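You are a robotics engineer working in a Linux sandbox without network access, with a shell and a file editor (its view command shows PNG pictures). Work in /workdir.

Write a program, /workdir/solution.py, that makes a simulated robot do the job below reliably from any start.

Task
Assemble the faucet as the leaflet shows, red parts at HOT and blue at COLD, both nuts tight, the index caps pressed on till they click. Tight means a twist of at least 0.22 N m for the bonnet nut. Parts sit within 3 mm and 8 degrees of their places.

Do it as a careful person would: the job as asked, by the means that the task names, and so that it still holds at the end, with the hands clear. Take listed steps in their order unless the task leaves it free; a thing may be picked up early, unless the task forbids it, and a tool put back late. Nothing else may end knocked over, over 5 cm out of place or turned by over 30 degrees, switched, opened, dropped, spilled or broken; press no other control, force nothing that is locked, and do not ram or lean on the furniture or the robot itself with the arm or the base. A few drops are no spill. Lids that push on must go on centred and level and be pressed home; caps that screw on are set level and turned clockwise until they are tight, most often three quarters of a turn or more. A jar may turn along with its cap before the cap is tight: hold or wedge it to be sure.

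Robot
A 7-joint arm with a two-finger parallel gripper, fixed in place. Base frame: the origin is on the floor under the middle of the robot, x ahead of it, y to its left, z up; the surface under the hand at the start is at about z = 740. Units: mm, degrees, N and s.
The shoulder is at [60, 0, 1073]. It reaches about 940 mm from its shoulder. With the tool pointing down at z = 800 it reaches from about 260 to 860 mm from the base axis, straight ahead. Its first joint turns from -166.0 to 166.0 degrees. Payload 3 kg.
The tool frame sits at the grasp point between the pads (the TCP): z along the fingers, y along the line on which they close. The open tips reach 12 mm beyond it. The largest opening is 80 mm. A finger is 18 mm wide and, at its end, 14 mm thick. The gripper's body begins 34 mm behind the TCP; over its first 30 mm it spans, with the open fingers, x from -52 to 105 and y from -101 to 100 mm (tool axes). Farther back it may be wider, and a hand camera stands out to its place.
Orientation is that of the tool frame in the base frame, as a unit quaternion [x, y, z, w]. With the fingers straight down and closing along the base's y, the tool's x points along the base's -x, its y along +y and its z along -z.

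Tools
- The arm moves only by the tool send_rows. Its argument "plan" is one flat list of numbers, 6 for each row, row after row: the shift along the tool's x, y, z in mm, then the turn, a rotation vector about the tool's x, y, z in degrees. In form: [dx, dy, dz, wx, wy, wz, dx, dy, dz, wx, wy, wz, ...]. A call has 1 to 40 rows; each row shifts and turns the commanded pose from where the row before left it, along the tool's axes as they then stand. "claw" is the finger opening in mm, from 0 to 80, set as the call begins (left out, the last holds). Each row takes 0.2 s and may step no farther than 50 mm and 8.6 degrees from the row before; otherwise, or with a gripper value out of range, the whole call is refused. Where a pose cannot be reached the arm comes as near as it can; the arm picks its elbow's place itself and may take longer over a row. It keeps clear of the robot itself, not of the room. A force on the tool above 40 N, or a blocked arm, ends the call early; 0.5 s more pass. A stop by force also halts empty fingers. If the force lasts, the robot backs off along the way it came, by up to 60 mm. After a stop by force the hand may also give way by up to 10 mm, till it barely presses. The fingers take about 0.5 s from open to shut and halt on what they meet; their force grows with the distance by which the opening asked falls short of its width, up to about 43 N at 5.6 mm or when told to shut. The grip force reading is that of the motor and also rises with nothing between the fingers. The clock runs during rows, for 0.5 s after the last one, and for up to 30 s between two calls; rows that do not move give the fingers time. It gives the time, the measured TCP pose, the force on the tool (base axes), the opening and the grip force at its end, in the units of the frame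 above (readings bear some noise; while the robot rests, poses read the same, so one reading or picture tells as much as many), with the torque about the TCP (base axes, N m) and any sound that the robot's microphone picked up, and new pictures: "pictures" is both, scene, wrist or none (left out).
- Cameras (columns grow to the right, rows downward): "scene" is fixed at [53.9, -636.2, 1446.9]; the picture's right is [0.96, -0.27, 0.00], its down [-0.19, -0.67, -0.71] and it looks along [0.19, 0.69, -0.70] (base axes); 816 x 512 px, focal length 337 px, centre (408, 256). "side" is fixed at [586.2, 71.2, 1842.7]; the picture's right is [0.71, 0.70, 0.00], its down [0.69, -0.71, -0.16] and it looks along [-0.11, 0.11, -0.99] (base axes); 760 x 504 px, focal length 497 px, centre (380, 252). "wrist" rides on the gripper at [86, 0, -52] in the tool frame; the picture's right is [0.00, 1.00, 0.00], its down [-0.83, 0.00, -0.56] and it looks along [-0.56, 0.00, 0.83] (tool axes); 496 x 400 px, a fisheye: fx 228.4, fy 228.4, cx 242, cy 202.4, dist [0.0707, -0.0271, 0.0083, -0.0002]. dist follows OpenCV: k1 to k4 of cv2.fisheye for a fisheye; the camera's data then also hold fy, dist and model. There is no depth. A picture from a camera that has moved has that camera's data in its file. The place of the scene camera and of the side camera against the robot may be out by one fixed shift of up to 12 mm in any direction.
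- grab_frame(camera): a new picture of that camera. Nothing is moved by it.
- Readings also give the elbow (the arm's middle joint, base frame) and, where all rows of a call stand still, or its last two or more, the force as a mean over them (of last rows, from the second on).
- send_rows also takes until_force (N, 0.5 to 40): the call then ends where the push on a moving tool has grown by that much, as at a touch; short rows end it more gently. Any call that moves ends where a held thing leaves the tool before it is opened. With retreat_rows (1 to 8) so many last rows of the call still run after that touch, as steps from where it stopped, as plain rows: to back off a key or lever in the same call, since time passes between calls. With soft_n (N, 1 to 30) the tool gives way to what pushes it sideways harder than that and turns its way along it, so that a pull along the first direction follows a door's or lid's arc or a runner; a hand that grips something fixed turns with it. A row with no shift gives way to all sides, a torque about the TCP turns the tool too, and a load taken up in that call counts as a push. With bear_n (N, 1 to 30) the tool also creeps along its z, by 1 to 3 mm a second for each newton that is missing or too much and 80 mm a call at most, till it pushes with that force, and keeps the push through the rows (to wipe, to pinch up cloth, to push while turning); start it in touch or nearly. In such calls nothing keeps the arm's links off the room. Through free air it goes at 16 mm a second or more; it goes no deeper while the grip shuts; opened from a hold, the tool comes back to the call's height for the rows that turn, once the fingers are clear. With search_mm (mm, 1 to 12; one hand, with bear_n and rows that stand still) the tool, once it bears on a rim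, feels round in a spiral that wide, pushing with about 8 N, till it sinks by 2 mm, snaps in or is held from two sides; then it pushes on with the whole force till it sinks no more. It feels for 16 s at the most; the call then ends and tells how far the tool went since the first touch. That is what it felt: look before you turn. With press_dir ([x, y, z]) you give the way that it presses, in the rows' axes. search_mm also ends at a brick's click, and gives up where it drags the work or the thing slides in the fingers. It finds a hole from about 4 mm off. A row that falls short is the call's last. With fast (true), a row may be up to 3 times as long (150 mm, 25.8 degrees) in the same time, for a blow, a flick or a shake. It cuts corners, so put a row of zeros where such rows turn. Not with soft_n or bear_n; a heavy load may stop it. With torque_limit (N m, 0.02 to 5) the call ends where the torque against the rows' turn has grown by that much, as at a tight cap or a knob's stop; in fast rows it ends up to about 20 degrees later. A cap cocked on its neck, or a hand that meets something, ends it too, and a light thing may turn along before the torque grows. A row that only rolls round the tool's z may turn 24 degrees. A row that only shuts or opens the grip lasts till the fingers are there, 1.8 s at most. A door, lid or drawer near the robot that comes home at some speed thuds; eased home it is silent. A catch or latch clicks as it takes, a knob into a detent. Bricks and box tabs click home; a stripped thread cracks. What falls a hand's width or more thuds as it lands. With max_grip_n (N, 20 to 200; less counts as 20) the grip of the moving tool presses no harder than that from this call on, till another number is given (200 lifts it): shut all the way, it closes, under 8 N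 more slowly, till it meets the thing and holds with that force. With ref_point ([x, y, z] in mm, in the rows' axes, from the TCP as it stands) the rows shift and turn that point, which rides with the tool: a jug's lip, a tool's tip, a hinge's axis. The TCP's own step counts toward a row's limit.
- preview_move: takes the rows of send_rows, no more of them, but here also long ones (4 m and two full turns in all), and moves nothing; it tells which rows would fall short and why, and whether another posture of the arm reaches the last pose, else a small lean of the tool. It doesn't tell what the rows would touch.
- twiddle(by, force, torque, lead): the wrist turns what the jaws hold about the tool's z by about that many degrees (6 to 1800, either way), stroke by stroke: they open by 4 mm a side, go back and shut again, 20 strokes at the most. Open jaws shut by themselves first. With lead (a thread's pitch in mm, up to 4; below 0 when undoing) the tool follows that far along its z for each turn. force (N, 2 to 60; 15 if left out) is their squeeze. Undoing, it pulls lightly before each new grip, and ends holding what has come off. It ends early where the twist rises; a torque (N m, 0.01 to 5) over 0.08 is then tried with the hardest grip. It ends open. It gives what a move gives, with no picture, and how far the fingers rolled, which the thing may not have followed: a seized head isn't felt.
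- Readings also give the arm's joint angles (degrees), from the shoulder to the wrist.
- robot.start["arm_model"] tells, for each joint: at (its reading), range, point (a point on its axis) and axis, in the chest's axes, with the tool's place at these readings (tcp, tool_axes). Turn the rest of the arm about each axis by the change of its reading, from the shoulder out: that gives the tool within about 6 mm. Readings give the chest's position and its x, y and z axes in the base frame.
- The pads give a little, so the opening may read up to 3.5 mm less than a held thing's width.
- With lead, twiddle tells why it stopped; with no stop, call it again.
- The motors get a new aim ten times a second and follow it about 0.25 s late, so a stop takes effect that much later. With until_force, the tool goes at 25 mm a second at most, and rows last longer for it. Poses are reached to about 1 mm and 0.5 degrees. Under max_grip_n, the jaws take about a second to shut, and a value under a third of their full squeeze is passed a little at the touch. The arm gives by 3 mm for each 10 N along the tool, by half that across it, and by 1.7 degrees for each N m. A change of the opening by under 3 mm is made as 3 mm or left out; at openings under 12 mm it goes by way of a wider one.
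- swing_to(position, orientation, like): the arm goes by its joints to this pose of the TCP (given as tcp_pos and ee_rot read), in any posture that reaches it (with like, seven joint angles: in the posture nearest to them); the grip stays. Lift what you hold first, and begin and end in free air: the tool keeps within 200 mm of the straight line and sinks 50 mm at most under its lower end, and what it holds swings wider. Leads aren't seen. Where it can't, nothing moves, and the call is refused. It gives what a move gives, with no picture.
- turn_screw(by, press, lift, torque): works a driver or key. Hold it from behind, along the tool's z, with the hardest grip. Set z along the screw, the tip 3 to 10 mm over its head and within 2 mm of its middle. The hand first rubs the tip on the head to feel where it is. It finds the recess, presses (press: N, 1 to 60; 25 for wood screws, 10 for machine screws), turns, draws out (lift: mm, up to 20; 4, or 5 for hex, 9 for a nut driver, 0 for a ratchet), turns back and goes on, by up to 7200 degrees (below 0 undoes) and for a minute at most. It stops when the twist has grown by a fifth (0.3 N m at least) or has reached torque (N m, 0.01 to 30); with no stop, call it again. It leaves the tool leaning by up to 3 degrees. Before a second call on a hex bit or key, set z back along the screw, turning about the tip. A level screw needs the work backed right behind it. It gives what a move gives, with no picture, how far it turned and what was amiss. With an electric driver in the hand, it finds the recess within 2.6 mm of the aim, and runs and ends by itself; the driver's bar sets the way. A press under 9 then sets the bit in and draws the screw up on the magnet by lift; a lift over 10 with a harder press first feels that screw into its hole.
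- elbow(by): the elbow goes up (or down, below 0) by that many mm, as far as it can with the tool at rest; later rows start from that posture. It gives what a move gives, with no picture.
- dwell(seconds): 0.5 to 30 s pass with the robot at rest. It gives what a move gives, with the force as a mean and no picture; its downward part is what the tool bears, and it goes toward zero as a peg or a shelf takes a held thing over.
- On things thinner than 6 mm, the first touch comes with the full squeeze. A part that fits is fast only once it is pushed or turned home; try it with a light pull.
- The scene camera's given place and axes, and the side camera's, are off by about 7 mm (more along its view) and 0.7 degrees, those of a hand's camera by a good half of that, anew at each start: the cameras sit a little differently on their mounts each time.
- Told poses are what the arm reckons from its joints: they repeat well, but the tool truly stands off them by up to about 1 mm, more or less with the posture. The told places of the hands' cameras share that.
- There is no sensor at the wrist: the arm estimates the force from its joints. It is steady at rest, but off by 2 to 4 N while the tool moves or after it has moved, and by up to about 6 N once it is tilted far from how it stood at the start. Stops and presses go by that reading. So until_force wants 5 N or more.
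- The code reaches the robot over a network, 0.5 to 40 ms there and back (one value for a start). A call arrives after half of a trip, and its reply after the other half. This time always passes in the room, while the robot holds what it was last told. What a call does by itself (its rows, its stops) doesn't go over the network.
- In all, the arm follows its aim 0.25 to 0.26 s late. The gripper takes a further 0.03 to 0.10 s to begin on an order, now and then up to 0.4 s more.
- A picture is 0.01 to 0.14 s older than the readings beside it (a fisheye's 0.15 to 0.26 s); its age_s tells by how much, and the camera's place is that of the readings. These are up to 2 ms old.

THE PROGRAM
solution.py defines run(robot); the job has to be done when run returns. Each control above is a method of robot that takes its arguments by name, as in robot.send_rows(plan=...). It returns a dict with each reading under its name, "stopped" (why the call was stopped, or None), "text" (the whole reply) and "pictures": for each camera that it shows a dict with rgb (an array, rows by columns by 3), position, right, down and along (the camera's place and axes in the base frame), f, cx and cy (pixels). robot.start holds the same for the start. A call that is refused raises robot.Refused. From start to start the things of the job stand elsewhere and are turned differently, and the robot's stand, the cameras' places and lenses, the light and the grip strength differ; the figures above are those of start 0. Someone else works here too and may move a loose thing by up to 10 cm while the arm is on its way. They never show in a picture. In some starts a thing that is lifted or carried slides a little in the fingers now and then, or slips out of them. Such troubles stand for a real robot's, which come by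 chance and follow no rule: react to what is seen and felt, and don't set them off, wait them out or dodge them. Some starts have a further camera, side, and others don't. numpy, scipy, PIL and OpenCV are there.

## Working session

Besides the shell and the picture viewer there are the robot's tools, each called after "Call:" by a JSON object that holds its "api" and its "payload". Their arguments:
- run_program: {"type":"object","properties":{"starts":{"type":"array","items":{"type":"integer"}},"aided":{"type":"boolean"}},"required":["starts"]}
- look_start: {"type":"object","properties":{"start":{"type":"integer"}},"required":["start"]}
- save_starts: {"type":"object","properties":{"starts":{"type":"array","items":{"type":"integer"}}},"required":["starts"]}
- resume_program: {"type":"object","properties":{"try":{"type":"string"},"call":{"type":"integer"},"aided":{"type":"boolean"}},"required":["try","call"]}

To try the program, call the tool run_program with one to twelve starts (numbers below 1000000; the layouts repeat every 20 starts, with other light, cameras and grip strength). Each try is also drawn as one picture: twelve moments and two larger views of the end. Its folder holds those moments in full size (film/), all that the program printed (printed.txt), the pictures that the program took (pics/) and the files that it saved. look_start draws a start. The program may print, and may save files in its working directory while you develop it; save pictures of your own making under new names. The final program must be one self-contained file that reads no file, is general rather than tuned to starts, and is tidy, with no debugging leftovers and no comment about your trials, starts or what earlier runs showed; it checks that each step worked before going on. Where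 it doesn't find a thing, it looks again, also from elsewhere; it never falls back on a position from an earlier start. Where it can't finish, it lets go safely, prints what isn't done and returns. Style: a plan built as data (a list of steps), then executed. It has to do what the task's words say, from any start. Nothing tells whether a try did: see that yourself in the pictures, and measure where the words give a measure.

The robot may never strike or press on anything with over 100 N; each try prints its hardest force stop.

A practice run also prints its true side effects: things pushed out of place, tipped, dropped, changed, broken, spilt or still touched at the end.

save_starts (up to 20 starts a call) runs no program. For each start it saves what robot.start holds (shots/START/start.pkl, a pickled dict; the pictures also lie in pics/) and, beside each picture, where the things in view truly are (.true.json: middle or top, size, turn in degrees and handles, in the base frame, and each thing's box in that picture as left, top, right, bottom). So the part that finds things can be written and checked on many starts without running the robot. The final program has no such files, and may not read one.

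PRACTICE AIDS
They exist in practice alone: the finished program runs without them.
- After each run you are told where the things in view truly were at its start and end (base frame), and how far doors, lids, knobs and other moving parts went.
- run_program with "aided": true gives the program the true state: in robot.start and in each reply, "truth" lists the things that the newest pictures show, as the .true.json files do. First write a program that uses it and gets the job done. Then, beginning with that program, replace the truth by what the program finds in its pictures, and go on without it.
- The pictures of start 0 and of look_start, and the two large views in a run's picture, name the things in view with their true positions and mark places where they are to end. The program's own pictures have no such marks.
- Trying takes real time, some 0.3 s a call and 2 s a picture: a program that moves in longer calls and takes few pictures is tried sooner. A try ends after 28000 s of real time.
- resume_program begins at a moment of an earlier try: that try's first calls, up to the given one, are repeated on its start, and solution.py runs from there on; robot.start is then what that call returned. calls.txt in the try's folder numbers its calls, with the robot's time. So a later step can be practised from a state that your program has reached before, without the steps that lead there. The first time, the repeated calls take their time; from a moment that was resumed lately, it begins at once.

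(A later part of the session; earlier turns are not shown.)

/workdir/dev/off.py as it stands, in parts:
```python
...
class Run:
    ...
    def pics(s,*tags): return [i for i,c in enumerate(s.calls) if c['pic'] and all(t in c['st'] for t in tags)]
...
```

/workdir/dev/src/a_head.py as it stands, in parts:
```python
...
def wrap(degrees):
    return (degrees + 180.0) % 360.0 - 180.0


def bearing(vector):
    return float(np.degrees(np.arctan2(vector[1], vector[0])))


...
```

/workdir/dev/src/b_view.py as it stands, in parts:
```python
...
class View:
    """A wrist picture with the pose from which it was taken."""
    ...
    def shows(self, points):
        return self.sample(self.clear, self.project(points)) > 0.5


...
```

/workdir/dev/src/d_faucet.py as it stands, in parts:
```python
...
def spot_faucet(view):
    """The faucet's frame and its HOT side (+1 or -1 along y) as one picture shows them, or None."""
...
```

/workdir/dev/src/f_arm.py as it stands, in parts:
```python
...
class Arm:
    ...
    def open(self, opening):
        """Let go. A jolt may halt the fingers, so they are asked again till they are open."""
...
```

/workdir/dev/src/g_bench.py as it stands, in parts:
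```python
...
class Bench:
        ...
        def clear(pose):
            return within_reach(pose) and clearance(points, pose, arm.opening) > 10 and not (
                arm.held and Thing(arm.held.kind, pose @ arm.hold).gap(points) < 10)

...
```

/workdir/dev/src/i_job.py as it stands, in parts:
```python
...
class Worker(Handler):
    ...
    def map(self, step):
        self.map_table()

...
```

```bash
cd /workdir/dev; cat src/f_arm.py src/g_bench.py
```

```text
# ---------------------------------------------------------------- the arm

TWISTS = (-60.0, 190.0)  # the hand's yaw against the arm's bearing, as far as the wrist turns freely
REST = [0.0] * 6
PLAY = 11.0  # by which the open fingers are wider than what they are to grip


def azimuth(point):
    return bearing(point - SHOULDER)


def twist(pose):
    middle = np.mean(TWISTS)
    return wrap(hand_yaw(pose.R) - azimuth(pose.p) - middle) + middle


def within_reach(pose):
    return np.linalg.norm(wrist_centre(pose) - SHOULDER) < 712


def drawn_in(pose, radius):
    """The pose, brought no farther than `radius` from the arm's first axis."""
    outward = at_height(pose.p - SHOULDER, 0)
    return pose.shifted(-unit(outward) * max(np.linalg.norm(outward) - radius, 0))


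def between(start, goal, step, swing):
    """Poses along the straight way to `goal`, turning the way round that the wrist allows."""
    roll = twist(goal) - twist(start) + wrap(azimuth(goal.p) - azimuth(start.p))
    rest = Rotation.from_matrix((turn("z", roll) @ start.R).T @ goal.R).as_rotvec()
    angle = np.hypot(roll, np.degrees(np.linalg.norm(rest)))
    count = int(np.ceil(max(np.linalg.norm(goal.p - start.p) / step, angle / swing, 1)))
    return [Pose(start.p + t * (goal.p - start.p), turn("z", t * roll) @ start.R @ Rotation.from_rotvec(t * rest).as_matrix())
            for t in np.arange(1, count + 1) / count]


class Arm:
    """Moves to poses in the base frame, keeps the newest readings, and keeps track of what it holds."""

    def __init__(self, robot):
        self.robot, self.clicks = robot, 0
        self.held = None
        self.hold, self.span = None, 0.0  # the held thing's pose in the tool frame, and its width between the pads
        self.read(robot.start)
        self.aim = self.pose

    def read(self, reply):
        self.pose = Pose(np.array(reply["tcp_pos"], float), Rotation.from_quat(reply["ee_rot"]).as_matrix())
        self.opening = reply["opening"]
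        self.force = np.array(reply["ft_force"], float)
        self.elbow = np.array(reply["elbow"], float)
        self.text = reply["text"]
        self.clicks += "snap" in self.text
        self.stopped = bool(reply["stopped"]) or "out of reach" in self.text
        if self.stopped:
            self.aim = self.pose
        if self.held:
            self.held.pose = self.pose @ self.hold
            if self.opening < self.span / 2 or "left the tool" in self.text:
                thing, self.aim = self.held, self.pose
                thing.pose = Pose(at_height(thing.hub, TABLE))
                self.open(self.span + PLAY)
                raise Failed(f"the {thing.kind.name} slipped out of the fingers")
        return reply

    def send(self, rows, **options):
        return self.read(self.robot.send_rows(plan=[float(value) for row in rows for value in row], **options))

    def move(self, *goals, step=45.0, swing=8.0, **options):
        """Go to the goals in turn. False where the arm was stopped on the way."""
        poses = [self.aim]
        for goal in goals:
            if np.abs(poses[-1].motion_to(goal)).max() > 0.01:
                poses += poses[1:][-1:] + between(poses[-1], goal, step, swing)
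        rows = [a.motion_to(b) for a, b in zip(poses, poses[1:])] or [REST]
        for done in range(0, len(rows), 40):
            self.send(rows[done:done + 40], **options)
            if self.stopped:
                return False
        self.aim = poses[-1]
        return True

    def lift(self, rise, **options):
        return self.move(self.aim.shifted(rise * UP), step=15, **options)

    def lower(self, z, step=2.0, force=6.0):
        """Go straight down to z, or till something is touched. True at a touch."""
        above = self.aim
        if self.move(above.at_z(z), step=step, until_force=force):
            return False
        if "row's line" in self.text:
            self.aim = above.at_z(self.pose.p[2])
        return True

    def feel_down(self, force, reach):
        """Bear straight down, and feel round for an opening."""
        self.send([REST] * 2, bear_n=force, search_mm=reach, press_dir=[float(value) for value in -self.aim.R[2]])
        self.aim = self.pose

    def shut(self, width, force=200):
        """Shut the fingers. True where they halt on something of this width."""
        self.send([REST] * 3, claw=0, max_grip_n=force)
        return abs(self.opening - width + 1) < 4

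    def open(self, opening):
        """Let go. A jolt may halt the fingers, so they are asked again till they are open."""
        self.held = None
        for _ in range(4):
            self.send([REST] * 3, claw=float(opening))
            if self.opening > opening - 3.5:
                return
        raise Failed("the fingers do not open")

    def take(self, thing, level, span):
        """Grip the thing at this level of its axis; the pads centre it and bring its axis into their plane."""
        if not self.shut(span):
            self.open(span + PLAY)
            raise Failed(f"the fingers did not close on the {thing.kind.name}")
        found = self.pose.inverse() @ thing.pose
        axes = turn("y", np.degrees(np.arctan2(found.R[0, 2], found.R[2, 2])))
        x, y, z = found.out([0, 0, level])
        self.held, self.span = thing, span
        self.hold = Pose([x, np.sign(y) * (thing.kind.width - span) / 2, z] - level * axes[:, 2], axes)

    def picture(self):
        """A wrist picture, taken once the hand has come to rest."""
        return self.send([REST], pictures="wrist")["pictures"]["wrist"]

    def settle(self):
        """In free air, bring the reckoned aim halfway to the measured pose."""
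        self.aim = self.aim.moved(self.aim.motion_to(self.pose) / 2)

    def raise_elbow(self):
        """Bring the elbow back over the line from shoulder to wrist, if it has swung aside."""
        aside = unit(np.cross(UP, wrist_centre(self.pose) - SHOULDER))
        if abs((self.elbow - SHOULDER) @ aside) > 90:
            self.read(self.robot.elbow(by=200))
# ---------------------------------------------------------------- looking and moving at the bench

YAWS = range(0, 360, 10)
LOOK_HEIGHT = TABLE + 192  # of the camera, for a close look; the fingertips then clear the finished faucet
SURVEY_HEIGHT = TABLE + 340
CROSSING_HEIGHT = TABLE + 115  # of the TCP, at the least; the fingertips then clear any loose part


class Bench:
    """What is known of the table, and the arm's safe ways over it."""

    def __init__(self, robot, parts):
        self.arm = Arm(robot)
        self.mount, self.wood = np.zeros(6), None
        self.faucet = self.leaflet = self.hot_side = self.block = None
        self.fixtures = np.zeros((0, 3))
        self.wanted = list(parts)  # the kinds that are not fitted yet
        self.loose, self.fitted = [], []
        self.barred = []  # poses that the arm failed to get to

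    def obstacles(self, without=None):
        things = self.loose + self.fitted + [self.block]
        return np.vstack([self.fixtures] + [thing.points() for thing in things if thing not in (None, without, self.arm.held)])

    def may_reach(self, pose):
        return within_reach(pose) and TWISTS[0] <= twist(pose) <= TWISTS[1] and not any(
            np.linalg.norm(pose.motion_to(other)) < 25 for other in self.barred)

    def roomiest(self, ways, opening, thing=None, least=4.0):
        """Of the ways (lists of poses), the one with ample room that needs the least turning; or None.

        `thing` is gripped at a way's first pose and taken along.
        """
        points, now, rated = self.obstacles(thing), twist(self.arm.aim), []
        for way in ways:
            if not all(map(self.may_reach, way)) or clearance(points, way[0], opening) < least:
                continue
            gap = min(clearance(points, pose, opening) for pose in way)
            loads = [Thing(thing.kind, pose @ way[0].inverse() @ thing.pose) for pose in way[1:] if thing]
            if gap >= least and all(load.gap(points) > -2 for load in loads):
                rated.append((min(gap, 16) - 0.005 * abs(twist(way[0]) - now) - (twist(way[0]) / 70 - 1) ** 2, way))
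        return best_of(rated)

    def way_to(self, goal):
        """Poses to pass on the way: up, across by the lowest and shortest clear route, and down."""
        arm, points = self.arm, self.obstacles()

        def clear(pose):
            return within_reach(pose) and clearance(points, pose, arm.opening) > 10 and not (
                arm.held and Thing(arm.held.kind, pose @ arm.hold).gap(points) < 10)

        if not len(points):
            return [goal]
        for rise, radius in sorted(product(range(0, 330, 30), (900, 740, 640, 540)), key=lambda way: way[0] - way[1] / 4):
            up, over = (pose.at_z(max(pose.p[2], CROSSING_HEIGHT + rise)) for pose in (arm.aim, goal))
            way = [up, drawn_in(up, radius), drawn_in(over, radius), over]
            if all(clear(pose) for a, b in zip(way, way[1:]) for pose in between(a, b, 20, 10)):
                return way + [goal]
        return None

    def travel(self, goal, **options):
        way = self.way_to(goal)
        if not (way and self.arm.move(*way, **options)):
            self.barred.append(goal)
            raise Failed("the arm was stopped on its way" if way else "there is no clear way for the hand")

    def look(self):
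        return View(self.arm.picture(), self.arm.opening, self.mount, self.wood)

    def look_from(self, pose, **options):
        self.travel(pose, **options)
        view = self.look()
        self.arm.settle()
        return view

    def camera_at(self, point, yaw):
        axes = hand_axes(yaw)
        return Pose(point - axes @ (CAMERA_AT + CAMERA_AXES @ self.mount[:3]), axes)

    def over_table(self, x, y, z, yaw=0.0):
        """The pose that puts the camera over a place given in the faucet's frame."""
        return drawn_in(self.camera_at(at_height(self.faucet.out([x, y, 0]), z), bearing(self.faucet.R[:, 0]) + yaw), 770)

    def in_sight(self, eye, thing):
        """Whether nothing else stands between the eye and the thing."""
        line = np.linspace(thing.hub, eye, 40)[4:]
        return cKDTree(line).query(self.obstacles(thing))[0].min() > thing.kind.radius / 2 + 4

    def look_at(self, thing, offsets=(0, 86, 150), yaws=YAWS):
        """A close view of the thing, with the camera set back by the first offset that will do; or None."""
        for offset, radius, rise in product(offsets, (900, 780), (0, 60)):
            above = at_height(thing.hub, LOOK_HEIGHT + rise)
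            poses = (drawn_in(self.camera_at(above - offset * heading(yaw), yaw), radius) for yaw in yaws)
            way = self.roomiest(([pose] for pose in poses if self.in_sight(pose.out(CAMERA_AT), thing)), 80, least=12)
            if way:
                return self.look_from(way[0])
        return None

    def look_round(self, thing):
        """Slanting views of the thing from two sides, as far as there is room for them."""
        views = [self.look_at(thing, (130, 86))]
        across = [yaw for yaw in YAWS if 60 < abs(wrap(yaw - hand_yaw(self.arm.aim.R))) < 120]
        return list(filter(None, views + [self.look_at(thing, (130, 86), across)]))

    def find_faucet(self):
        """Spot the faucet, from the start pose or on a sweep round the robot, and confirm it from above."""
        arm = self.arm
        found = spot_faucet(View(arm.robot.start["pictures"]["wrist"], arm.robot.start["opening"], self.mount))
        arm.move(arm.aim.at_z(max(arm.aim.p[2], SURVEY_HEIGHT - 20)), claw=80)
        for sweep in (None, 20, 60, -25, 100, -65, 0, 40, 80):
            if sweep is not None:
                place = at_height(SHOULDER + 450 * heading(sweep), SURVEY_HEIGHT + 20)
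                found = spot_faucet(self.look_from(Pose(place, hand_axes(sweep))))
            if found:
                self.faucet = found[0]
                view = self.look_from(self.over_table(-110, 0, SURVEY_HEIGHT))
                found = spot_faucet(view)
            if found:
                (self.faucet, self.hot_side), self.wood = found, view.wood
                return view
        raise Failed("the faucet is nowhere to be seen")

    def map_table(self):
        """Find the faucet, calibrate the camera on it, and find the leaflet and the loose parts."""
        wide = [self.find_faucet()]
        wide += [self.look_from(self.over_table(-170, y, z)) for y, z in
                 ((300, SURVEY_HEIGHT), (-300, SURVEY_HEIGHT), (0, SURVEY_HEIGHT - 80))]
        self.note_fixtures(wide)
        close = {1: [], -1: []}
        for side, yaw in ((1, -45), (-1, 5), (1, 135), (-1, 185)):
            neck = at_height(self.faucet.out([0, side * NECK_Y, 0]), LOOK_HEIGHT)
            close[side].append(self.look_from(self.camera_at(neck, azimuth(neck) + yaw)))
        for _ in range(2):
            self.mount = calibrate(wide + close[1] + close[-1], self.faucet)
            self.faucet = measure_necks(self.faucet, close)
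        self.note_fixtures(wide)
        self.note_parts(wide)

    def note_fixtures(self, views):
        self.leaflet = spot_leaflet(views, self.faucet)
        self.fixtures = np.vstack([faucet_points(self.faucet)] + ([leaflet_points(self.leaflet)] if self.leaflet else []))

    def floor(self, points):
        """The points, brought down to the deck, the slab or the table beneath them."""
        offset = np.abs(self.faucet.into(points)[..., :2])
        z = np.select([(offset < DECK_HALF).all(-1), (offset < SLAB_HALF).all(-1)], [DECK_TOP, SLAB_TOP], TABLE)
        return np.concatenate([points[..., :2], z[..., None]], -1)

    def table_grid(self):
        """Points over the whole table, and which of them lie clear of the leaflet."""
        grid = plane_grid(Pose(at_height(self.faucet.out([30, 0, 0]), TABLE), self.faucet.R), (300, 570), 3)
        if self.leaflet is None:
            return grid, np.ones(grid.shape[:2], bool)
        return grid, (np.abs(self.leaflet.into(grid)[..., :2] - [96, 0]) > (96, 210)).any(-1)

    def note_parts(self, views):
        grid, clear = self.table_grid()
        found = find_standing(views, grid, clear & (self.floor(grid)[..., 2] == TABLE), self.wanted)
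        self.loose = sorted(found, key=lambda thing: np.linalg.norm(thing.pose.p - self.faucet.p))
        for thing in self.loose:
            if thing.kind is ROD:
                self.block = Thing(ROD_BLOCK, thing.pose.at_z(TABLE))

    def survey(self, round_):
        """Look the table over again, from other places in each round."""
        x, shift, yaw = ((-170, 0, 0), (-40, 60, 60), (-200, -60, 0))[round_ % 3]
        views = [self.look_from(self.over_table(x, y + shift, SURVEY_HEIGHT, yaw)) for y in (300, 0, -300)]
        self.note_parts(views)
        return views

    def suspects(self, views, kind):
        """Guesses at a fallen part: where its material shows and nothing that is known explains that."""
        grid, clear = self.table_grid()
        floor = self.floor(grid)
        likely = cv2.GaussianBlur(blend(views, floor + kind.radius * UP, kind.shade), (0, 0), kind.radius / 6)
        if kind.shade == "grey":
            likely *= on_wood(views, grid, kind)
        marks = [circle(10) + [x, side * y, 0] for x, y in ((0, NECK_Y), (LABEL_X, LABEL_Y - 8), (LABEL_X, LABEL_Y + 8))
                 for side in (-1, 1)]
        known = np.vstack([self.faucet.out(np.vstack(marks))] + [thing.points() for thing in self.loose + self.fitted])
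        clear &= cKDTree(known[:, :2]).query(grid[..., :2], distance_upper_bound=20)[0] > 12
        return [Thing(kind, Pose(floor[cell])) for cell in peaks(likely, 15, 0.15) if clear[cell]][:4]

    def measure(self, thing):
        """Look at the thing from close by, and note where and how it rests. False where it is not there."""
        kind = thing.kind
        for _ in range(3):
            view = self.look_at(thing)
            seen = view and identify([view], kind, self.floor(thing.hub))
            if not seen:
                return False
            moved, thing.pose = np.linalg.norm((seen.hub - thing.hub)[:2]), seen.pose
            if moved < 7:
                break
        if not thing.upright:
            seen = identify([view] + self.look_round(thing), kind, self.floor(thing.hub))
            thing.pose = (seen or thing).pose
        elif kind is ROD:
            self.block = Thing(ROD_BLOCK, thing.pose.at_z(TABLE))
            thing.pose = align([view] + self.look_round(thing), ROD, thing.pose, ROD.tipping(8))[0]
        return bool(seen)

    def find(self, kind):
        """A loose thing of this kind, measured from close by. Where it is gone, the table is looked over again."""
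        candidates = [thing for thing in self.loose if thing.kind is kind][:1]
        for round_ in range(4):
            if round_:
                views = self.survey(round_ - 1)
                candidates = [thing for thing in self.loose if thing.kind is kind] + self.suspects(views, kind)
            for thing in candidates:
                found = self.measure(thing)
                self.loose = [other for other in self.loose if other is not thing]
                if found:
                    self.loose.insert(0, thing)
                    return thing
        raise Failed(f"no {kind.name} is to be seen")
```

```bash
cd /workdir/dev; cat src/h_work.py src/i_job.py
```

```text
# ---------------------------------------------------------------- handling the parts

def grip_level(thing):
    """Where along its axis the thing is gripped."""
    return thing.kind.grip - 6 if thing.upright else max(thing.kind.hub, thing.kind.grip - 10)


def holding(thing, yaw, lean):
    """The hand's pose for gripping a resting thing."""
    axes = hand_axes(yaw, lean)
    pose = Pose(thing.pose.out([0, 0, grip_level(thing)]) - 6 * axes[:, 2], axes)
    tips = pose.out([[-9, 0, 12], [9, 0, 12]])[:, 2].min()
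    return pose.shifted(max(thing.points()[:, 2].min() + (2.5 if thing.lying else 5) - tips, 0) * UP)


def grasps(thing):
    """Groups of poses to grip the thing from, each with the span it is gripped over; the best group first."""
    kind = thing.kind
    if thing.lying:
        along = bearing(thing.pose.R[:, 2])
        groups = [[(along + (180 if lean < 0 else 0), lean)] for lean in (45, 35, -25, 20, -10, 0)]
    else:
        leans = (0, 15, 25, 35, 45) if thing.upright else (45, 35, 25)
        groups = [list(product(YAWS, {lean, -lean})) for lean in leans]
    for group in groups:
        yield kind.width, [holding(thing, yaw, lean) for yaw, lean in group]
    for group in groups[:3] if kind.wall and thing.upright else ():
        aside = (kind.width - kind.wall) / 2
        yield kind.wall, [holding(thing, yaw, lean).shifted(aside * heading(yaw + side))
                          for yaw, lean in group for side in (-90, 90)]


def rising(pose, top):
    """Poses from this one straight up to the height `top`."""
    return [pose.at_z(z) for z in np.linspace(pose.p[2], top, 5)]


class Handler(Bench):
    """Takes loose parts up and sets them down."""

    def come_down(self, thing, hover, goal, span):
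        """Bring the open hand over the thing, see that it is still there, and go down to the goal's height."""
        arm, kind = self.arm, thing.kind
        view = self.look_from(hover, claw=span + PLAY)
        if self.in_sight(view.camera.p, thing) and align([view], kind, thing.pose, sideways(3))[1] < 0.05:
            raise Failed(f"the {kind.name} is no longer where it was")
        if arm.lower(goal.p[2], step=4) and arm.lower(goal.p[2]):
            self.barred.append(goal)
            arm.move(arm.aim.at_z(hover.p[2]))
            raise Failed(f"the hand met something on its way down to the {kind.name}")

    def has_slid(self, view):
        """Whether the view shows the held thing shifted in the fingers; its new pose is then noted."""
        hold = slid(view, self.arm.held.kind, self.arm.hold)
        self.arm.hold = hold or self.arm.hold
        return bool(hold)

    def pick(self, thing):
        """Grip the thing and lift it clear. False where the hand has no room for that."""
        arm, top = self.arm, thing.points()[:, 2].max() + 32
        for span, poses in grasps(thing):
            way = self.roomiest((rising(pose, top) for pose in poses), span + PLAY, thing, 2 if thing.lying else 4)
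            if way:
                self.come_down(thing, way[-1], way[0], span)
                arm.take(thing, grip_level(thing), span)
                arm.lift(45)
                if thing.upright and self.has_slid(self.look()):
                    arm.lower(way[0].p[2])
                    self.let_go(top + 30)
                    raise Failed(f"the {thing.kind.name} slid in the fingers and was put back")
                return True
        return False

    def draw_out(self, thing):
        """Reach in low, take a hemmed-in thing with the fingertips, and slide it into the open."""
        arm, span, top = self.arm, thing.kind.width, thing.points()[:, 2].max() + 45

        def ways(short, pull):
            for yaw, lean in product(range(0, 360, 3), (-30, 35, 42, 48)):
                out = np.sign(lean) * heading(yaw)
                inner = holding(thing, yaw, lean).shifted(short * out)
                if self.faucet.into(thing.hub + pull * out)[0] > FRONT_LIMIT:
                    way = [inner.shifted(back * out) for back in range(0, pull + 1, 10)]
                    yield way[:-1] + rising(way[-1], top)

        way = first(self.roomiest(ways(short, pull), span + PLAY, thing, least) for (short, least), pull in
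                    product(((0, 4), (span / 7, 4), (span / 3.6, 4), (span / 3.6, -8)), (80, 40)))
        if way is None or thing.lying:
            raise Failed(f"there is no room to grip the {thing.kind.name}")
        inner, outer, hover = way[0], way[-5], way[-1]
        self.come_down(thing, hover, outer, span)
        try:
            if not (arm.move(inner, step=4, until_force=6) or arm.move(inner, step=2, until_force=6)):
                self.barred.append(inner)
                raise Failed(f"the hand met something on its way in to the {thing.kind.name}")
            arm.take(thing, grip_level(thing), span)
            arm.move(inner.shifted(1.5 * UP), outer.shifted(1.5 * UP), step=6)
            arm.lower(outer.p[2] - 1)
        finally:
            arm.open(span + PLAY)
            arm.move(outer, hover, step=15)

    def let_go(self, top):
        """Open the fingers and rise to the height `top`."""
        self.arm.open(self.arm.span + PLAY)
        self.arm.move(self.arm.aim.at_z(top), step=20)

    def free_spots(self):
        """Spots on the table that the upright hand reaches well, the near and roomy ones first."""
        middle = Pose(at_height(self.faucet.out([-70, 0, 0]), TABLE), self.faucet.R)
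        spots = plane_grid(middle, (120, 380), 20).reshape(-1, 3)
        spots = spots[np.abs(np.linalg.norm((spots - SHOULDER)[:, :2], axis=1) - 560) < 150]
        gaps = cKDTree(self.obstacles()[:, :2]).query(spots[:, :2])[0] - self.arm.held.kind.radius
        order = np.argsort(np.linalg.norm(spots - self.arm.pose.p, axis=1) - 8 * np.minimum(gaps, 60))
        return spots[order][gaps[order] > 10][:40:4]

    def set_down(self):
        """Put the held thing on a free spot, as nearly upright as the hand can lean; the rod is laid flat."""
        arm, thing = self.arm, self.arm.held
        opening, aimed_tilt = arm.span + PLAY, 90 if thing.kind is ROD else 0

        def resting(yaw, lean):
            """The hand's pose that has the thing's hub over the origin and its lowest point on that level."""
            load = Thing(thing.kind, Pose(np.zeros(3), hand_axes(yaw, lean)) @ arm.hold)
            return Pose(-at_height(load.hub, load.points()[:, 2].min()), hand_axes(yaw, lean))

        leans = [lean for lean in range(-60, 61, 5) if headroom(resting(0, lean).shifted(TABLE * UP), opening) > 3]
        leans.sort(key=lambda lean: abs((resting(0, lean) @ arm.hold).tilt - aimed_tilt))
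        way = first(self.roomiest((rising(resting(yaw, lean).shifted(spot), CROSSING_HEIGHT) for yaw in YAWS), opening)
                    for lean, spot in product(leans, self.free_spots()))
        if way is None:
            raise Failed(f"there is no free spot for the {thing.kind.name}")
        self.travel(way[0].shifted(25 * UP))
        arm.lower(way[0].p[2] - 6)
        self.let_go(CROSSING_HEIGHT)

    def fetch(self, kind):
        """Have a part of this kind upright in the upright hand; the rod may be held at a slant."""
        for _ in range(5):
            self.arm.raise_elbow()
            thing = self.find(kind)
            if not self.pick(thing):
                self.draw_out(thing)
            elif self.arm.span == kind.width and self.arm.hold.tilt > (125 if kind is ROD else 176):
                return
            else:
                self.set_down()
        raise Failed(f"the {kind.name} cannot be gripped straight")
# ---------------------------------------------------------------- the job

ATTEMPTS = 5
NUT_TWIST = 0.38  # the 0.22 N m asked, and a margin for the noise in the reading
NUT_TURN = 900  # a nut turns freely for at least this far
PALM_LIMIT = TABLE + 79.5  # the lowest TCP height at which the palm clears a seated cartridge's stem
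CLEAR_HEIGHT = TABLE + 145  # of the TCP, over the finished faucet


class Worker(Handler):
    """Does the steps of the plan."""

    def place_of(self, step):
        x, y = {"HOT": (0, self.hot_side * NECK_Y), "COLD": (0, -self.hot_side * NECK_Y), "centre": (ROD_HOLE_X, 0)}[step.place]
        return at_height(self.faucet.out([x, y, 0]), step.foot)

    def insert(self, step):
        """Carry the held part over its place and lower it home; where it catches, feel for the way in."""
        arm, kind, place = self.arm, step.kind, self.place_of(step)
        seats = [Pose(place, turn("z", yaw)) @ arm.hold.inverse() for yaw in YAWS]
        way = self.roomiest(([seat.at_z(max(seat.p[2], PALM_LIMIT))] for seat in seats), kind.width + PLAY, least=1)
        if way is None:
            raise Failed(f"there is no room for the hand at {step.place}")
        seat, home = way[0], seats[0].p[2]
        if self.has_slid(self.look_from(seat.at_z(home + step.mouth - step.foot + 16))):
            raise Failed(f"the {kind.name} slid in the fingers")
        arm.clicks = 0
        bottom = max(home - 2, PALM_LIMIT)
        arm.move(seat.at_z(arm.aim.p[2] - 6))
        for coax in (lambda: arm.lower(bottom), lambda: arm.lower(bottom, step=1, force=10),
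                     lambda: arm.feel_down(8, 4), lambda: arm.lower(bottom)):
            coax()
            if arm.pose.p[2] < seat.p[2] + step.slack:
                break
        if not -5 < arm.pose.p[2] - seat.p[2] < step.slack:
            raise Failed(f"the {kind.name} does not go into its place")

    def sits(self, thing):
        """Whether the thing shows in its place: from where the hand is, from straight above or from a slant."""
        above = at_height(thing.pose.p, LOOK_HEIGHT)
        poses = (self.camera_at(above - offset * heading(azimuth(above) + yaw), azimuth(above) + yaw)
                 for offset, yaw in ((0, 80), (86, 0), (86, 170)))
        views = chain([self.look()], map(self.look_from, poses))
        return any(shows_at(view, thing.kind, thing.pose) for view in views)

    def fit(self, step):
        """Fetch the part, put it in its place, and see that it sits there."""
        seated = Thing(step.kind, Pose(self.place_of(step)))

        def left_there():
            return [thing for thing in self.loose if np.linalg.norm((thing.hub - seated.hub)[:2]) < 20]

        if not (left_there() and self.sits(seated)):
            self.fetch(step.kind)
            self.insert(step)
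            self.let_go(CLEAR_HEIGHT)
            if not self.sits(seated):
                raise Failed(f"the {step.kind.name} does not show in its place")
        self.loose = [thing for thing in self.loose if thing not in left_there()]
        self.wanted.remove(step.kind)
        self.fitted.append(seated)

    def tighten(self, step):
        """Screw the nut down in strokes, till it has three times stood a twist well over the one asked."""
        arm, place, opening = self.arm, at_height(self.place_of(step), PALM_LIMIT), NUT.width + PLAY
        start, end = (Pose(place, hand_axes(azimuth(place) + yaw)) for yaw in (TWISTS[1] - 20, TWISTS[0] + 20))
        self.travel(start.shifted(40 * UP), claw=opening)
        if arm.lower(place[2], step=4) and arm.pose.p[2] > place[2] + 2:
            raise Failed("the hand met something on its way down to the nut")
        turned = proofs = 0
        for _ in range(20):
            arm.move(start, swing=20)
            gripped = arm.shut(NUT.width, force=35)
            if gripped:
                arm.move(end, swing=10, torque_limit=NUT_TWIST)
                stroke = twist(start) - twist(arm.pose)
                turned += stroke
                proofs += "torque grew" in arm.text and (turned > NUT_TURN or stroke < 70)
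            arm.open(opening)
            if proofs == 3 or not gripped:
                break
        arm.move(arm.aim.at_z(CLEAR_HEIGHT))
        if proofs < 3:
            raise Failed("the nut does not get tight" if gripped else "the fingers did not close on the nut")

    def press(self, step):
        """Press the cap with the closed fingertips till it has clicked and is right down."""
        arm, home = self.arm, self.place_of(step) + (step.kind.height + 12) * UP
        way = self.roomiest(([Pose(home + 14 * UP, hand_axes(yaw))] for yaw in YAWS), 0)
        if way is None:
            raise Failed(f"there is no room for the hand at {step.place}")
        self.travel(way[0], claw=0)
        idle = arm.force[2]
        arm.lower(home[2] - 4, force=5)
        for _ in range(12):
            push = arm.force[2] - idle
            if push > (18 if arm.clicks else 32):
                break
            arm.move(arm.aim.shifted(-2 * UP), step=1)
        down = abs(arm.pose.p[2] - home[2]) < 2.5
        arm.move(arm.aim.at_z(CLEAR_HEIGHT))
        if not (arm.clicks and down):
            raise Failed(f"the {step.kind.name} did not click home")

    def map(self, step):
        self.map_table()

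    def withdraw(self, step):
        self.travel(drawn_in(self.arm.aim.at_z(SURVEY_HEIGHT - 60), 520))

    def carry_out(self, step):
        """Try the step till it has worked; each try begins with an empty hand."""
        for _ in range(ATTEMPTS):
            try:
                if self.arm.held:
                    self.arm.lift(70)
                    self.set_down()
                getattr(self, step.action)(step)
                return True
            except (Failed, self.arm.robot.Refused) as trouble:
                print(f"{step}: {trouble}")
        return False


@dataclass(frozen=True)
class Step:
    action: str
    kind: Kind = None
    place: str = ""
    foot: float = 0.0  # the height of the part's foot once the step is done
    mouth: float = STEM_TOP  # the height at which its foot first meets what takes it
    slack: float = 4.0  # by how much it may feel higher than that and still be home

    def __str__(self):
        return f"{self.action} the {self.kind.name} at {self.place}" if self.kind else self.action


PLAN = [
    Step("map"),
    Step("fit", RED_CARTRIDGE, "HOT", DECK_TOP, mouth=NECK_TOP),
    Step("fit", BLUE_CARTRIDGE, "COLD", DECK_TOP, mouth=NECK_TOP),
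    Step("fit", NUT, "HOT", DECK_TOP + 12),
    Step("tighten", NUT, "HOT", DECK_TOP + 8),
    Step("fit", NUT, "COLD", DECK_TOP + 12),
    Step("tighten", NUT, "COLD", DECK_TOP + 8),
    Step("fit", COLLAR, "HOT", DECK_TOP),
    Step("fit", COLLAR, "COLD", DECK_TOP),
    Step("fit", KNOB, "HOT", DECK_TOP + 28),
    Step("fit", KNOB, "COLD", DECK_TOP + 28),
    Step("fit", RED_CAP, "HOT", DECK_TOP + 59, slack=2),
    Step("press", RED_CAP, "HOT", DECK_TOP + 57),
    Step("fit", BLUE_CAP, "COLD", DECK_TOP + 59, slack=2),
    Step("press", BLUE_CAP, "COLD", DECK_TOP + 57),
    Step("fit", ROD, "centre", SLAB_TOP, mouth=DECK_TOP + 3),
]


def run(robot):
    worker = Worker(robot, [step.kind for step in PLAN if step.action == "fit"])
    for index, step in enumerate(PLAN):
        if not worker.carry_out(step):
            print("Not done:", "; ".join(map(str, PLAN[index:])))
            break
    worker.carry_out(Step("withdraw"))
```

```bash
cd /workdir/dev; cat log.py off.py inject.py p.sh sub.py build.py; ls ../runs; ls ../shots | head -30
```

```text
import pickle, sys, traceback, builtins
_run = run
def run(robot):
    np.set_printoptions(suppress=True, precision=1, linewidth=200)
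    STD=('time_s','tcp_pos','ee_rot','ft_force','wrist_torque','opening','grasp_force','joint angles','elbow','joints allow','chest','mean force','stops so far')
    NM={'red valve cartridge':RED_CARTRIDGE,'blue valve cartridge':BLUE_CARTRIDGE,'red index cap':RED_CAP,'blue index cap':BLUE_CAP,'bonnet nut':NUT,'chrome collar':COLLAR,'acrylic knob':KNOB,'lift rod':ROD}
    out=open('log.txt','w'); calls=[]; W=[]; state={}
    def note(*a): builtins.print(*a,file=out); out.flush()
    def both(*a): builtins.print('[%d]'%(len(calls)-1),*a); note('**',*a)
    globals()['print']=both; globals()['note']=lambda *a: note('**',*a)
    init=Bench.__init__
    def init2(self,*a): W.append(self); init(self,*a)
    Bench.__init__=init2
    read=Arm.read
    def read2(self,r):
        h=self.held
        try: return read(self,r)
        finally: logit(self,r,h)
    def logit(self,r,h):
        f=sys._getframe(2); st=[]
        while f:
            if f.f_code.co_filename==read.__code__.co_filename and f.f_code.co_name not in('run','send','read2','picture','<genexpr>','<listcomp>','<lambda>','carry_out','map'): st.append(f.f_code.co_name)
            f=f.f_back
        ex=[l[:150].replace('the force on the tool changed by as much as was asked','touch').split('; the commanded')[0] for l in r['text'].split('\n') if not l.startswith(STD)]
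        hs=''
        if h and r.get('truth'):
            mid=self.hold.out([0,0,h.kind.height/2]); want=self.pose.out(mid); c=[t for t in r['truth'] if NM.get(t['name']) is h.kind]
            if c:
                t=min(c,key=lambda t:np.linalg.norm(t['centre']-want)); d=self.pose.into(t['centre'])-mid; dt=t['tilt']-(self.pose@self.hold).tilt
                hs='held %s off %s tilt %s/%.0f'%(h.kind.name,d,t['tilt'],dt)
                if self.held and state.get('h') is self.hold and (np.linalg.norm(d-state['d'])>2.2 or abs(dt-state['t'])>2.5): builtins.print('[%d] SLIDE'%len(calls),'<'.join(st[:3]),hs,'was',state['d'],'%.0f'%state['t'])
                state.update(h=self.hold,d=d,t=dt)
        note(len(calls),'%.1f'%r['time_s'],'<'.join(st),self.pose.p,'tw %.0f ln %.0f'%(twist(self.pose),180-self.pose.tilt),'o %.1f/%.0f'%(r['opening'],r['grasp_force']),'F',self.force,'Tz %.2f'%r['wrist_torque'][2],'q3 %.0f'%r['joint angles'][2],hs,'|'.join(ex))
        odd=[e for e in ex if not e.endswith('touch') and 'snap' not in e and 'tighten' not in st and 'raise_elbow' not in st or 'heard' in e and 'snap' not in e or 'limit at' in e]
        if odd: builtins.print('[%d]'%len(calls),'<'.join(st[-3:]),self.pose.p,'|'.join(odd).replace('the tool went since the first touch','search')[:90])
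        pic=(r.get('pictures') or {}).get('wrist')
        calls.append(dict(st=st,t=r['time_s'],p=self.pose.p,R=self.pose.R,opening=r['opening'],truth=r.get('truth'),text=ex,held=h and (h.kind.name,self.hold.p,self.hold.R),
            pic=pic and dict(pic,rgb=cv2.imencode('.png',np.asarray(pic['rgb']))[1])))
    Arm.read=read2
    try: _run(robot)
    except Exception: builtins.print(traceback.format_exc()[-900:])
    w=W[0]
    pickle.dump(dict(calls=calls,mount=w.mount,wood=w.wood,hot=w.hot_side,frame=w.faucet and (w.faucet.p,w.faucet.R),leaflet=w.leaflet and (w.leaflet.p,w.leaflet.R)),open('log.pkl','wb'))
"offline helpers"
import sys,glob,json,pickle,os
sys.path.insert(0,'/workdir/dev')
from truth import truth
exec(''.join(open(f).read() for f in sorted(glob.glob('/workdir/dev/src/*.py'))))
np.set_printoptions(suppress=True,precision=2,linewidth=200)
def getpic(f):
    d=json.load(open(f[:-4]+'.json')); d['rgb']=cv2.imread(f)[...,::-1].copy(); return d
def survey(run):
    d=pickle.load(open(run+'/log.pkl','rb')); vs=[]
    for e in d['log']:
        if e['tag']=='sweep': continue
        vs.append(View(e['pic'],e['opening'],np.zeros(6),vs[0].wood if vs else None)); vs[-1].tag=e['tag']; vs[-1].truth=e['truth']
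    return vs,Pose(*d['frame'])
def save(im,f='/workdir/dev/v.png'): cv2.imwrite(f,np.clip(im,0,255).astype(np.uint8)[...,::-1])
def overlay(v,k,p,half=50,sc=3,dots=True):
    c=v.project(p.out([0,0,k.height/2])).round().astype(int)
    M=np.array([[-sc,0,(c[0]+half)*sc],[0,-sc,(c[1]+half)*sc]],float)
    im=cv2.warpAffine((255*(v.rgb/255)**.75).astype(np.uint8),M,(2*half*sc,)*2,flags=cv2.INTER_CUBIC)
    if dots:
        px=v.project(p.out(k.outline(p.into(v.camera.p))[0])); px=px[v.sample(v.clear,px)>.99]
        for q in px@M[:,:2].T+M[:,2]: cv2.circle(im,tuple(q.round().astype(int)),1,(0,255,0),-1)
    return im
def grid(ts,cols):
    ts=list(ts)
    while len(ts)%cols: ts.append(np.zeros_like(ts[0]))
    return np.vstack([np.hstack(ts[i:i+cols]) for i in range(0,len(ts),cols)])
NAMES={'red valve cartridge':RED_CARTRIDGE,'blue valve cartridge':BLUE_CARTRIDGE,'red index cap':RED_CAP,'blue index cap':BLUE_CAP,'bonnet nut':NUT,'chrome collar':COLLAR,'acrylic knob':KNOB,'lift rod':ROD}
ALL=[RED_CARTRIDGE,BLUE_CARTRIDGE,NUT,NUT,COLLAR,COLLAR,KNOB,KNOB,RED_CAP,BLUE_CAP,ROD]
KIND={k.name:k for k in ALL}
class Run:
    def __init__(s,r):
        s.dir=glob.glob('/workdir/runs/'+r+'*')[0] if not r.startswith(('runs','/')) else r
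        d=pickle.load(open(s.dir+'/log.pkl','rb')); s.calls=d['calls']; s.mount=d['mount']; s.wood=d['wood']
        s.frame=d['frame'] and Pose(*d['frame']); s.leaflet=d['leaflet'] and Pose(*d['leaflet'])
    def view(s,i):
        c=s.calls[i]; p=dict(c['pic'],rgb=cv2.imdecode(c['pic']['rgb'],1)); v=View(p,c['opening'],s.mount,s.wood); v.truth=c['truth']; v.call=c; v.i=i; return v
    def pics(s,*tags): return [i for i,c in enumerate(s.calls) if c['pic'] and all(t in c['st'] for t in tags)]
def full(v,sc=1,label=''):
    im=cv2.resize((255*(v.rgb[::-1,::-1]/255)**.75).astype(np.uint8),None,fx=sc,fy=sc,interpolation=cv2.INTER_CUBIC); cv2.putText(im,label,(3,14),0,.5,(255,255,0),1); return im
_run0 = run
def run(robot):
    """dev only: drops parts on purpose, to exercise the recovery"""
    rng=np.random.default_rng(int(abs(np.asarray(robot.start['pictures']['wrist']['rgb']).sum())%100000))
    done=set(); insert=Worker.insert
    def insert2(self,step):
        arm=self.arm
        if step in done or rng.random()>P_DROP: done.add(step); return insert(self,step)
        done.add(step); kind=step.kind
        if kind is ROD or rng.random()<0.25:
            goal=Pose(at_height(self.place_of(step),900),arm.aim.R); f=rng.uniform(.3,.8)
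            self.travel(Pose(at_height(arm.aim.p+f*(goal.p-arm.aim.p),880 if kind is ROD else 860),arm.aim.R)); how='high'
        else:
            spot=self.free_spots()[0]; lean=rng.choice([40,50,58]); how='lean %d'%lean
            way=self.roomiest(([Pose(at_height(spot,775+kind.grip),hand_axes(y,lean))] for y in rng.permutation(YAWS)[:6]),80)
            if way: self.travel(way[0])
        held,arm.held=arm.held,None
        arm.send([REST]*4,claw=80); arm.send([REST]*4,claw=0)
        t=robot.grab_frame(camera='scene').get('truth') or []
        print('INJECT',kind.name,how,[(round(x['tilt']),x['centre']) for x in t if kind.name.split()[-1] in x['name'] and kind.name.split()[0] in x['name'] and np.linalg.norm((x['centre']-arm.pose.p)[:2])<250 and x['centre'][2]<795][:2])
        arm.held=held; arm.send([REST])
    Worker.insert=insert2
    _run0(robot)
P_DROP=0.6
#!/bin/bash
# p.sh RUN from to
awk -v a=$2 -v b=$3 '$1=="**" {if(on)print; next} {on=($1>=a && $1<=b)} on' /workdir/runs/$1*/log.txt | sed 's/<fetch<fit//; s/<fit//; s/<look_from//; s/move<//; s/stopped in row//; s/; the comm.*//; s/ q3 [-0-9]*//; s/  */ /g' | cut -c1-${4:-200}
def sub(f,*pairs):
    p='/workdir/dev/'+(f if '.' in f else 'src/'+[x for x in __import__('os').listdir('/workdir/dev/src') if x.startswith(f)][0]); s=open(p).read()
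    for a,b in zip(pairs[::2],pairs[1::2]):
        assert s.count(a)==1,(s.count(a),a); s=s.replace(a,b)
    open(p,'w').write(s)
import sys,glob
parts=[open(f).read().strip('\n') for f in sorted(glob.glob('/workdir/dev/src/*.py'))+['/workdir/dev/'+a for a in sys.argv[1:]]]
src='\n\n\n'.join(parts)+'\n'
compile(src,'solution.py','exec')
open('/workdir/solution.py','w').write(src); print(len(src.split('\n')),'lines')
002_start1
003_start1
004_start10
005_start10
006_start10
007_start10
008_start10
009_start10
010_start10
011_start10
012_start10
013_start10
014_start10
015_start0
015_start14
015_start18
015_start3
015_start6
015_start8
016_start3
017_start3
018_start25
019_start25
020_start25
021_start22
021_start23
021_start24
021_start30
021_start31
021_start38
022_start40
022_start41
022_start42
022_start44
022_start46
022_start47
022_start48
022_start49
022_start52
022_start53
023_start49
024_start60
024_start65
024_start68
024_start69
024_start70
024_start75
025_start83
025_start84
025_start87
025_start91
025_start92
025_start93
025_start95
025_start96
025_start97
025_start99
026_start105
026_start108
026_start109
026_start112
026_start113
026_start114
0
1
10
11
12
13
14
15
16
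17
18
19
2
3
4
5
6
7
8
9
```

```bash
cd /workdir/dev; cat truth.py fake.py | head -60; python - <<'E'
from off import *
r=Run('026_start109')
for i in r.pics()[:14]: print(i, r.calls[i]['st'], r.calls[i]['p'])
print(r.calls[5]['truth'][:30] if r.calls[5]['truth'] else None)
E
```

```text
import json,glob,numpy as np
def truth(s):
    th={}
    for f in glob.glob(f'/workdir/shots/{s%20}/pics/*.true.json'):
        for t in json.load(open(f))['things']: th[(t['name'],tuple(t['centre']))]=t
    return [th[k] for k in sorted(th)]
from off import *
import re
LEAF={}
for f in glob.glob('/workdir/runs/*/log.pkl'):
    pass
FR={4:(740,40,0),3:(690,90,0),6:(353.5,622.3,45),8:(353.5,480.8,45),14:(353.5,551.5,45),18:(740,90,0)}
class FakeArm:
    opening=80; held=None; hold=None
def layout(s):
    if s in FR: x,y,yaw=FR[s]; f=Pose(np.array([x,y,765.]),turn('z',yaw))
    else:
        d=pickle.load(open(f'/workdir/shots/{s}/start.pkl','rb')); f=spot_faucet(View(d['pictures']['wrist'],80,np.zeros(6)))[0]
        R=turn('z',round(bearing(f.R[:,0])/45)*45); q=f.p@R; q[:2]=np.round((q[:2]-40)/50)*50+40; f=Pose(R@q,R)
    w=Worker.__new__(Worker); w.arm=FakeArm(); w.arm.aim=Pose(at_height(f.p,900),hand_axes(60+azimuth(f.p))); w.arm.pose=w.arm.aim
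    w.faucet=f; w.fitted=[]; w.barred=[]; w.mount=np.zeros(6); w.hot_side=1
    L=[t for g in glob.glob(f'/workdir/shots/{s}/pics/*.true.json') for t in json.load(open(g))['things'] if t['name']=='leaflet']
    L=LEAVES.get(s) or (L and (*L[0]['centre'][:2],L[0]['yaw']))
    w.leaflet=Pose(np.array([L[0],L[1],740.]),turn('z',L[2]+90)).moved(np.array([-96.5,0,0,0,0,0])) if L else None
    w.fixtures=np.vstack([faucet_points(w.faucet)] + ([leaflet_points(w.leaflet)] if w.leaflet else []))
    w.loose=[Thing(NAMES[t['name']],Pose(at_height(t['centre'],740+NAMES[t['name']].rest))) for t in truth(s) if t['name'] in NAMES]
    w.block=[Thing(ROD_BLOCK,t.pose.at_z(740)) for t in w.loose if t.kind is ROD][0]
    return w
LEAVES={11:(920,75,-81),15:(900,114,-81),16:(849,205,-87),19:(537,767,-51),7:(775,411,-39),9:(530,682,-39),12:(760,-532,-127),13:(724,640,-50),0:(857,108,-86),3:(902,-8,-93),6:(493,766,-47),14:(583,728,-47),18:(960,-21,-89),5:(467,698,-47),2:(617,661,-41),4:(969,-49,-90),10:(852,86,-81)}
0 ['__init__', '__init__', 'init2'] [ 420.6   38.3 1080.3]
3 ['look', 'look_from', 'find_faucet', 'map_table'] [ 482.7  153.8 1099.9]
5 ['look', 'look_from', 'find_faucet', 'map_table'] [ 341.6  466.8 1028.3]
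7 ['look', 'look_from', 'map_table'] [ 210.6  755.1 1028. ]
9 ['look', 'look_from', 'map_table'] [ 235.8  285.3 1026.7]
11 ['look', 'look_from', 'map_table'] [236.7 585.5 947.7]
13 ['look', 'look_from', 'map_table'] [399.6 670.4 880.6]
15 ['look', 'look_from', 'map_table'] [351.9 614.8 880.8]
17 ['look', 'look_from', 'map_table'] [241.7 603.2 881. ]
19 ['look', 'look_from', 'map_table'] [289.8 454.  879.7]
22 ['look', 'look_from', 'find_faucet', 'map_table'] [ 483.9  155.  1100.9]
24 ['look', 'look_from', 'find_faucet', 'map_table'] [ 336.   468.6 1025.7]
26 ['look', 'look_from', 'map_table'] [  68.8  605.6 1025.3]
28 ['look', 'look_from', 'map_table'] [ 535.5  230.8 1025.5]
[{'name': 'red valve cartridge', 'centre': [321.0, 637.0, 772.0], 'size': [19.0, 19.0, 64.0], 'yaw': -74.0, 'tilt': 0, 'foot_top_z': [740.0, 804.0]}, {'name': 'chrome collar', 'centre': [116.0, 572.0, 753.0], 'size': [49.0, 49.0, 26.0], 'yaw': 128.0, 'tilt': 0, 'foot_top_z': [740.0, 766.0]}, {'name': 'acrylic knob', 'centre': [323.0, 286.0, 757.0], 'size': [52.0, 49.0, 34.0], 'yaw': 24.0, 'tilt': 0, 'foot_top_z': [740.0, 774.0]}, {'name': 'blue valve cartridge', 'centre': [250.0, 659.0, 772.0], 'size': [19.0, 19.0, 64.0], 'yaw': -99.0, 'tilt': 0, 'foot_top_z': [740.0, 804.0]}, {'name': 'chrome collar', 'centre': [146.0, 434.0, 753.0], 'size': [49.0, 49.0, 26.0], 'yaw': -170.0, 'tilt': 0, 'foot_top_z': [740.0, 766.0]}, {'name': 'acrylic knob', 'centre': [494.0, 415.0, 757.0], 'size': [52.0, 49.0, 34.0], 'yaw': -80.0, 'tilt': 0, 'foot_top_z': [740.0, 774.0]}, {'name': 'lift rod', 'centre': [627.0, 238.0, 790.0], 'size': [14.0, 14.0, 91.0], 'yaw': -58.0, 'tilt': 2, 'foot_top_z': [745.0, 836.0]}, {'name': 'bonnet nut', 'centre': [203.0, 752.0, 750.0], 'size': [37.0, 37.0, 20.0], 'yaw': -23.0, 'tilt': 0,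 'foot_top_z': [740.0, 760.0]}, {'name': 'red index cap', 'centre': [507.0, 142.0, 747.0], 'size': [20.0, 20.0, 15.0], 'yaw': -49.0, 'tilt': 0, 'foot_top_z': [740.0, 755.0]}, {'name': 'bonnet nut', 'centre': [196.0, 629.0, 750.0], 'size': [37.0, 37.0, 20.0], 'yaw': 127.0, 'tilt': 0, 'foot_top_z': [740.0, 760.0]}, {'name': 'blue index cap', 'centre': [474.0, 324.0, 747.0], 'size': [20.0, 20.0, 15.0], 'yaw': -7.0, 'tilt': 0, 'foot_top_z': [740.0, 755.0]}, {'name': 'leaflet', 'centre': [530.0, 682.0, 873.0], 'size': [420.0, 193.0, 265.0], 'yaw': -39.0, 'tilt': 0, 'foot_top_z': [740.0, 1005.0]}]
```

```bash
cd /workdir/dev; cat > t31.py <<'E'
from off import *
from multiprocessing import Pool
def items():
    out=[]
    for d in sorted(glob.glob('/workdir/runs/0[12]*')):
        try: r=Run(d)
        except Exception as e: continue
        if not r.frame: continue
        for i in r.pics():
            c=r.calls[i]
            if c['p'][2]>940 and i<40 and (i==0 or any(s in c['st'] for s in ('map_table','find_faucet'))): out.append((d,i))
    return out
C={}
def one(a):
    d,i=a
    if d not in C: C.clear(); C[d]=Run(d)
    r=C[d]; c=r.calls[i]; p=dict(c['pic'],rgb=cv2.imdecode(c['pic']['rgb'],1)); v=View(p,c['opening'],np.zeros(6))
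    f=spot_faucet(v)
    vis=v.shows(r.frame.out([[x,y,0] for x in(-55,55) for y in (-110,110)])).mean()
    if not f: return (d[-14:],i,vis,None)
    return (d[-14:],i,vis,np.linalg.norm(f[0].p-r.frame.p).round(),round(wrap(bearing(f[0].R[:,0])-bearing(r.frame.R[:,0]))),f[1],getattr(v,'dbg',None))
if __name__=='__main__':
    L=items(); print(len(L))
    R=Pool(8).map(one,L,4)
    print('found',sum(x[3] is not None for x in R),'missed though visible',[x[:2] for x in R if x[3] is None and x[2]==1])
    for x in R:
        if x[3] is not None and (x[3]>25 or abs(x[4])>12): print('BAD',x)
    pickle.dump(R,open('/tmp/R.pkl','wb'))
E
nproc; time python t31.py
```

```text
2
219
found 206 missed though visible [('ns/024_start68', 3), ('ns/025_start84', 0), ('s/026_start109', 11), ('s/026_start114', 3)]
BAD ('ns/025_start91', 0, np.float64(1.0), np.float64(92.0), -16, 1, None)
BAD ('s/026_start109', 5, np.float64(1.0), np.float64(109.0), -45, 1, None)
real	0m7.163s
user	0m11.432s
sys	0m1.647s
```

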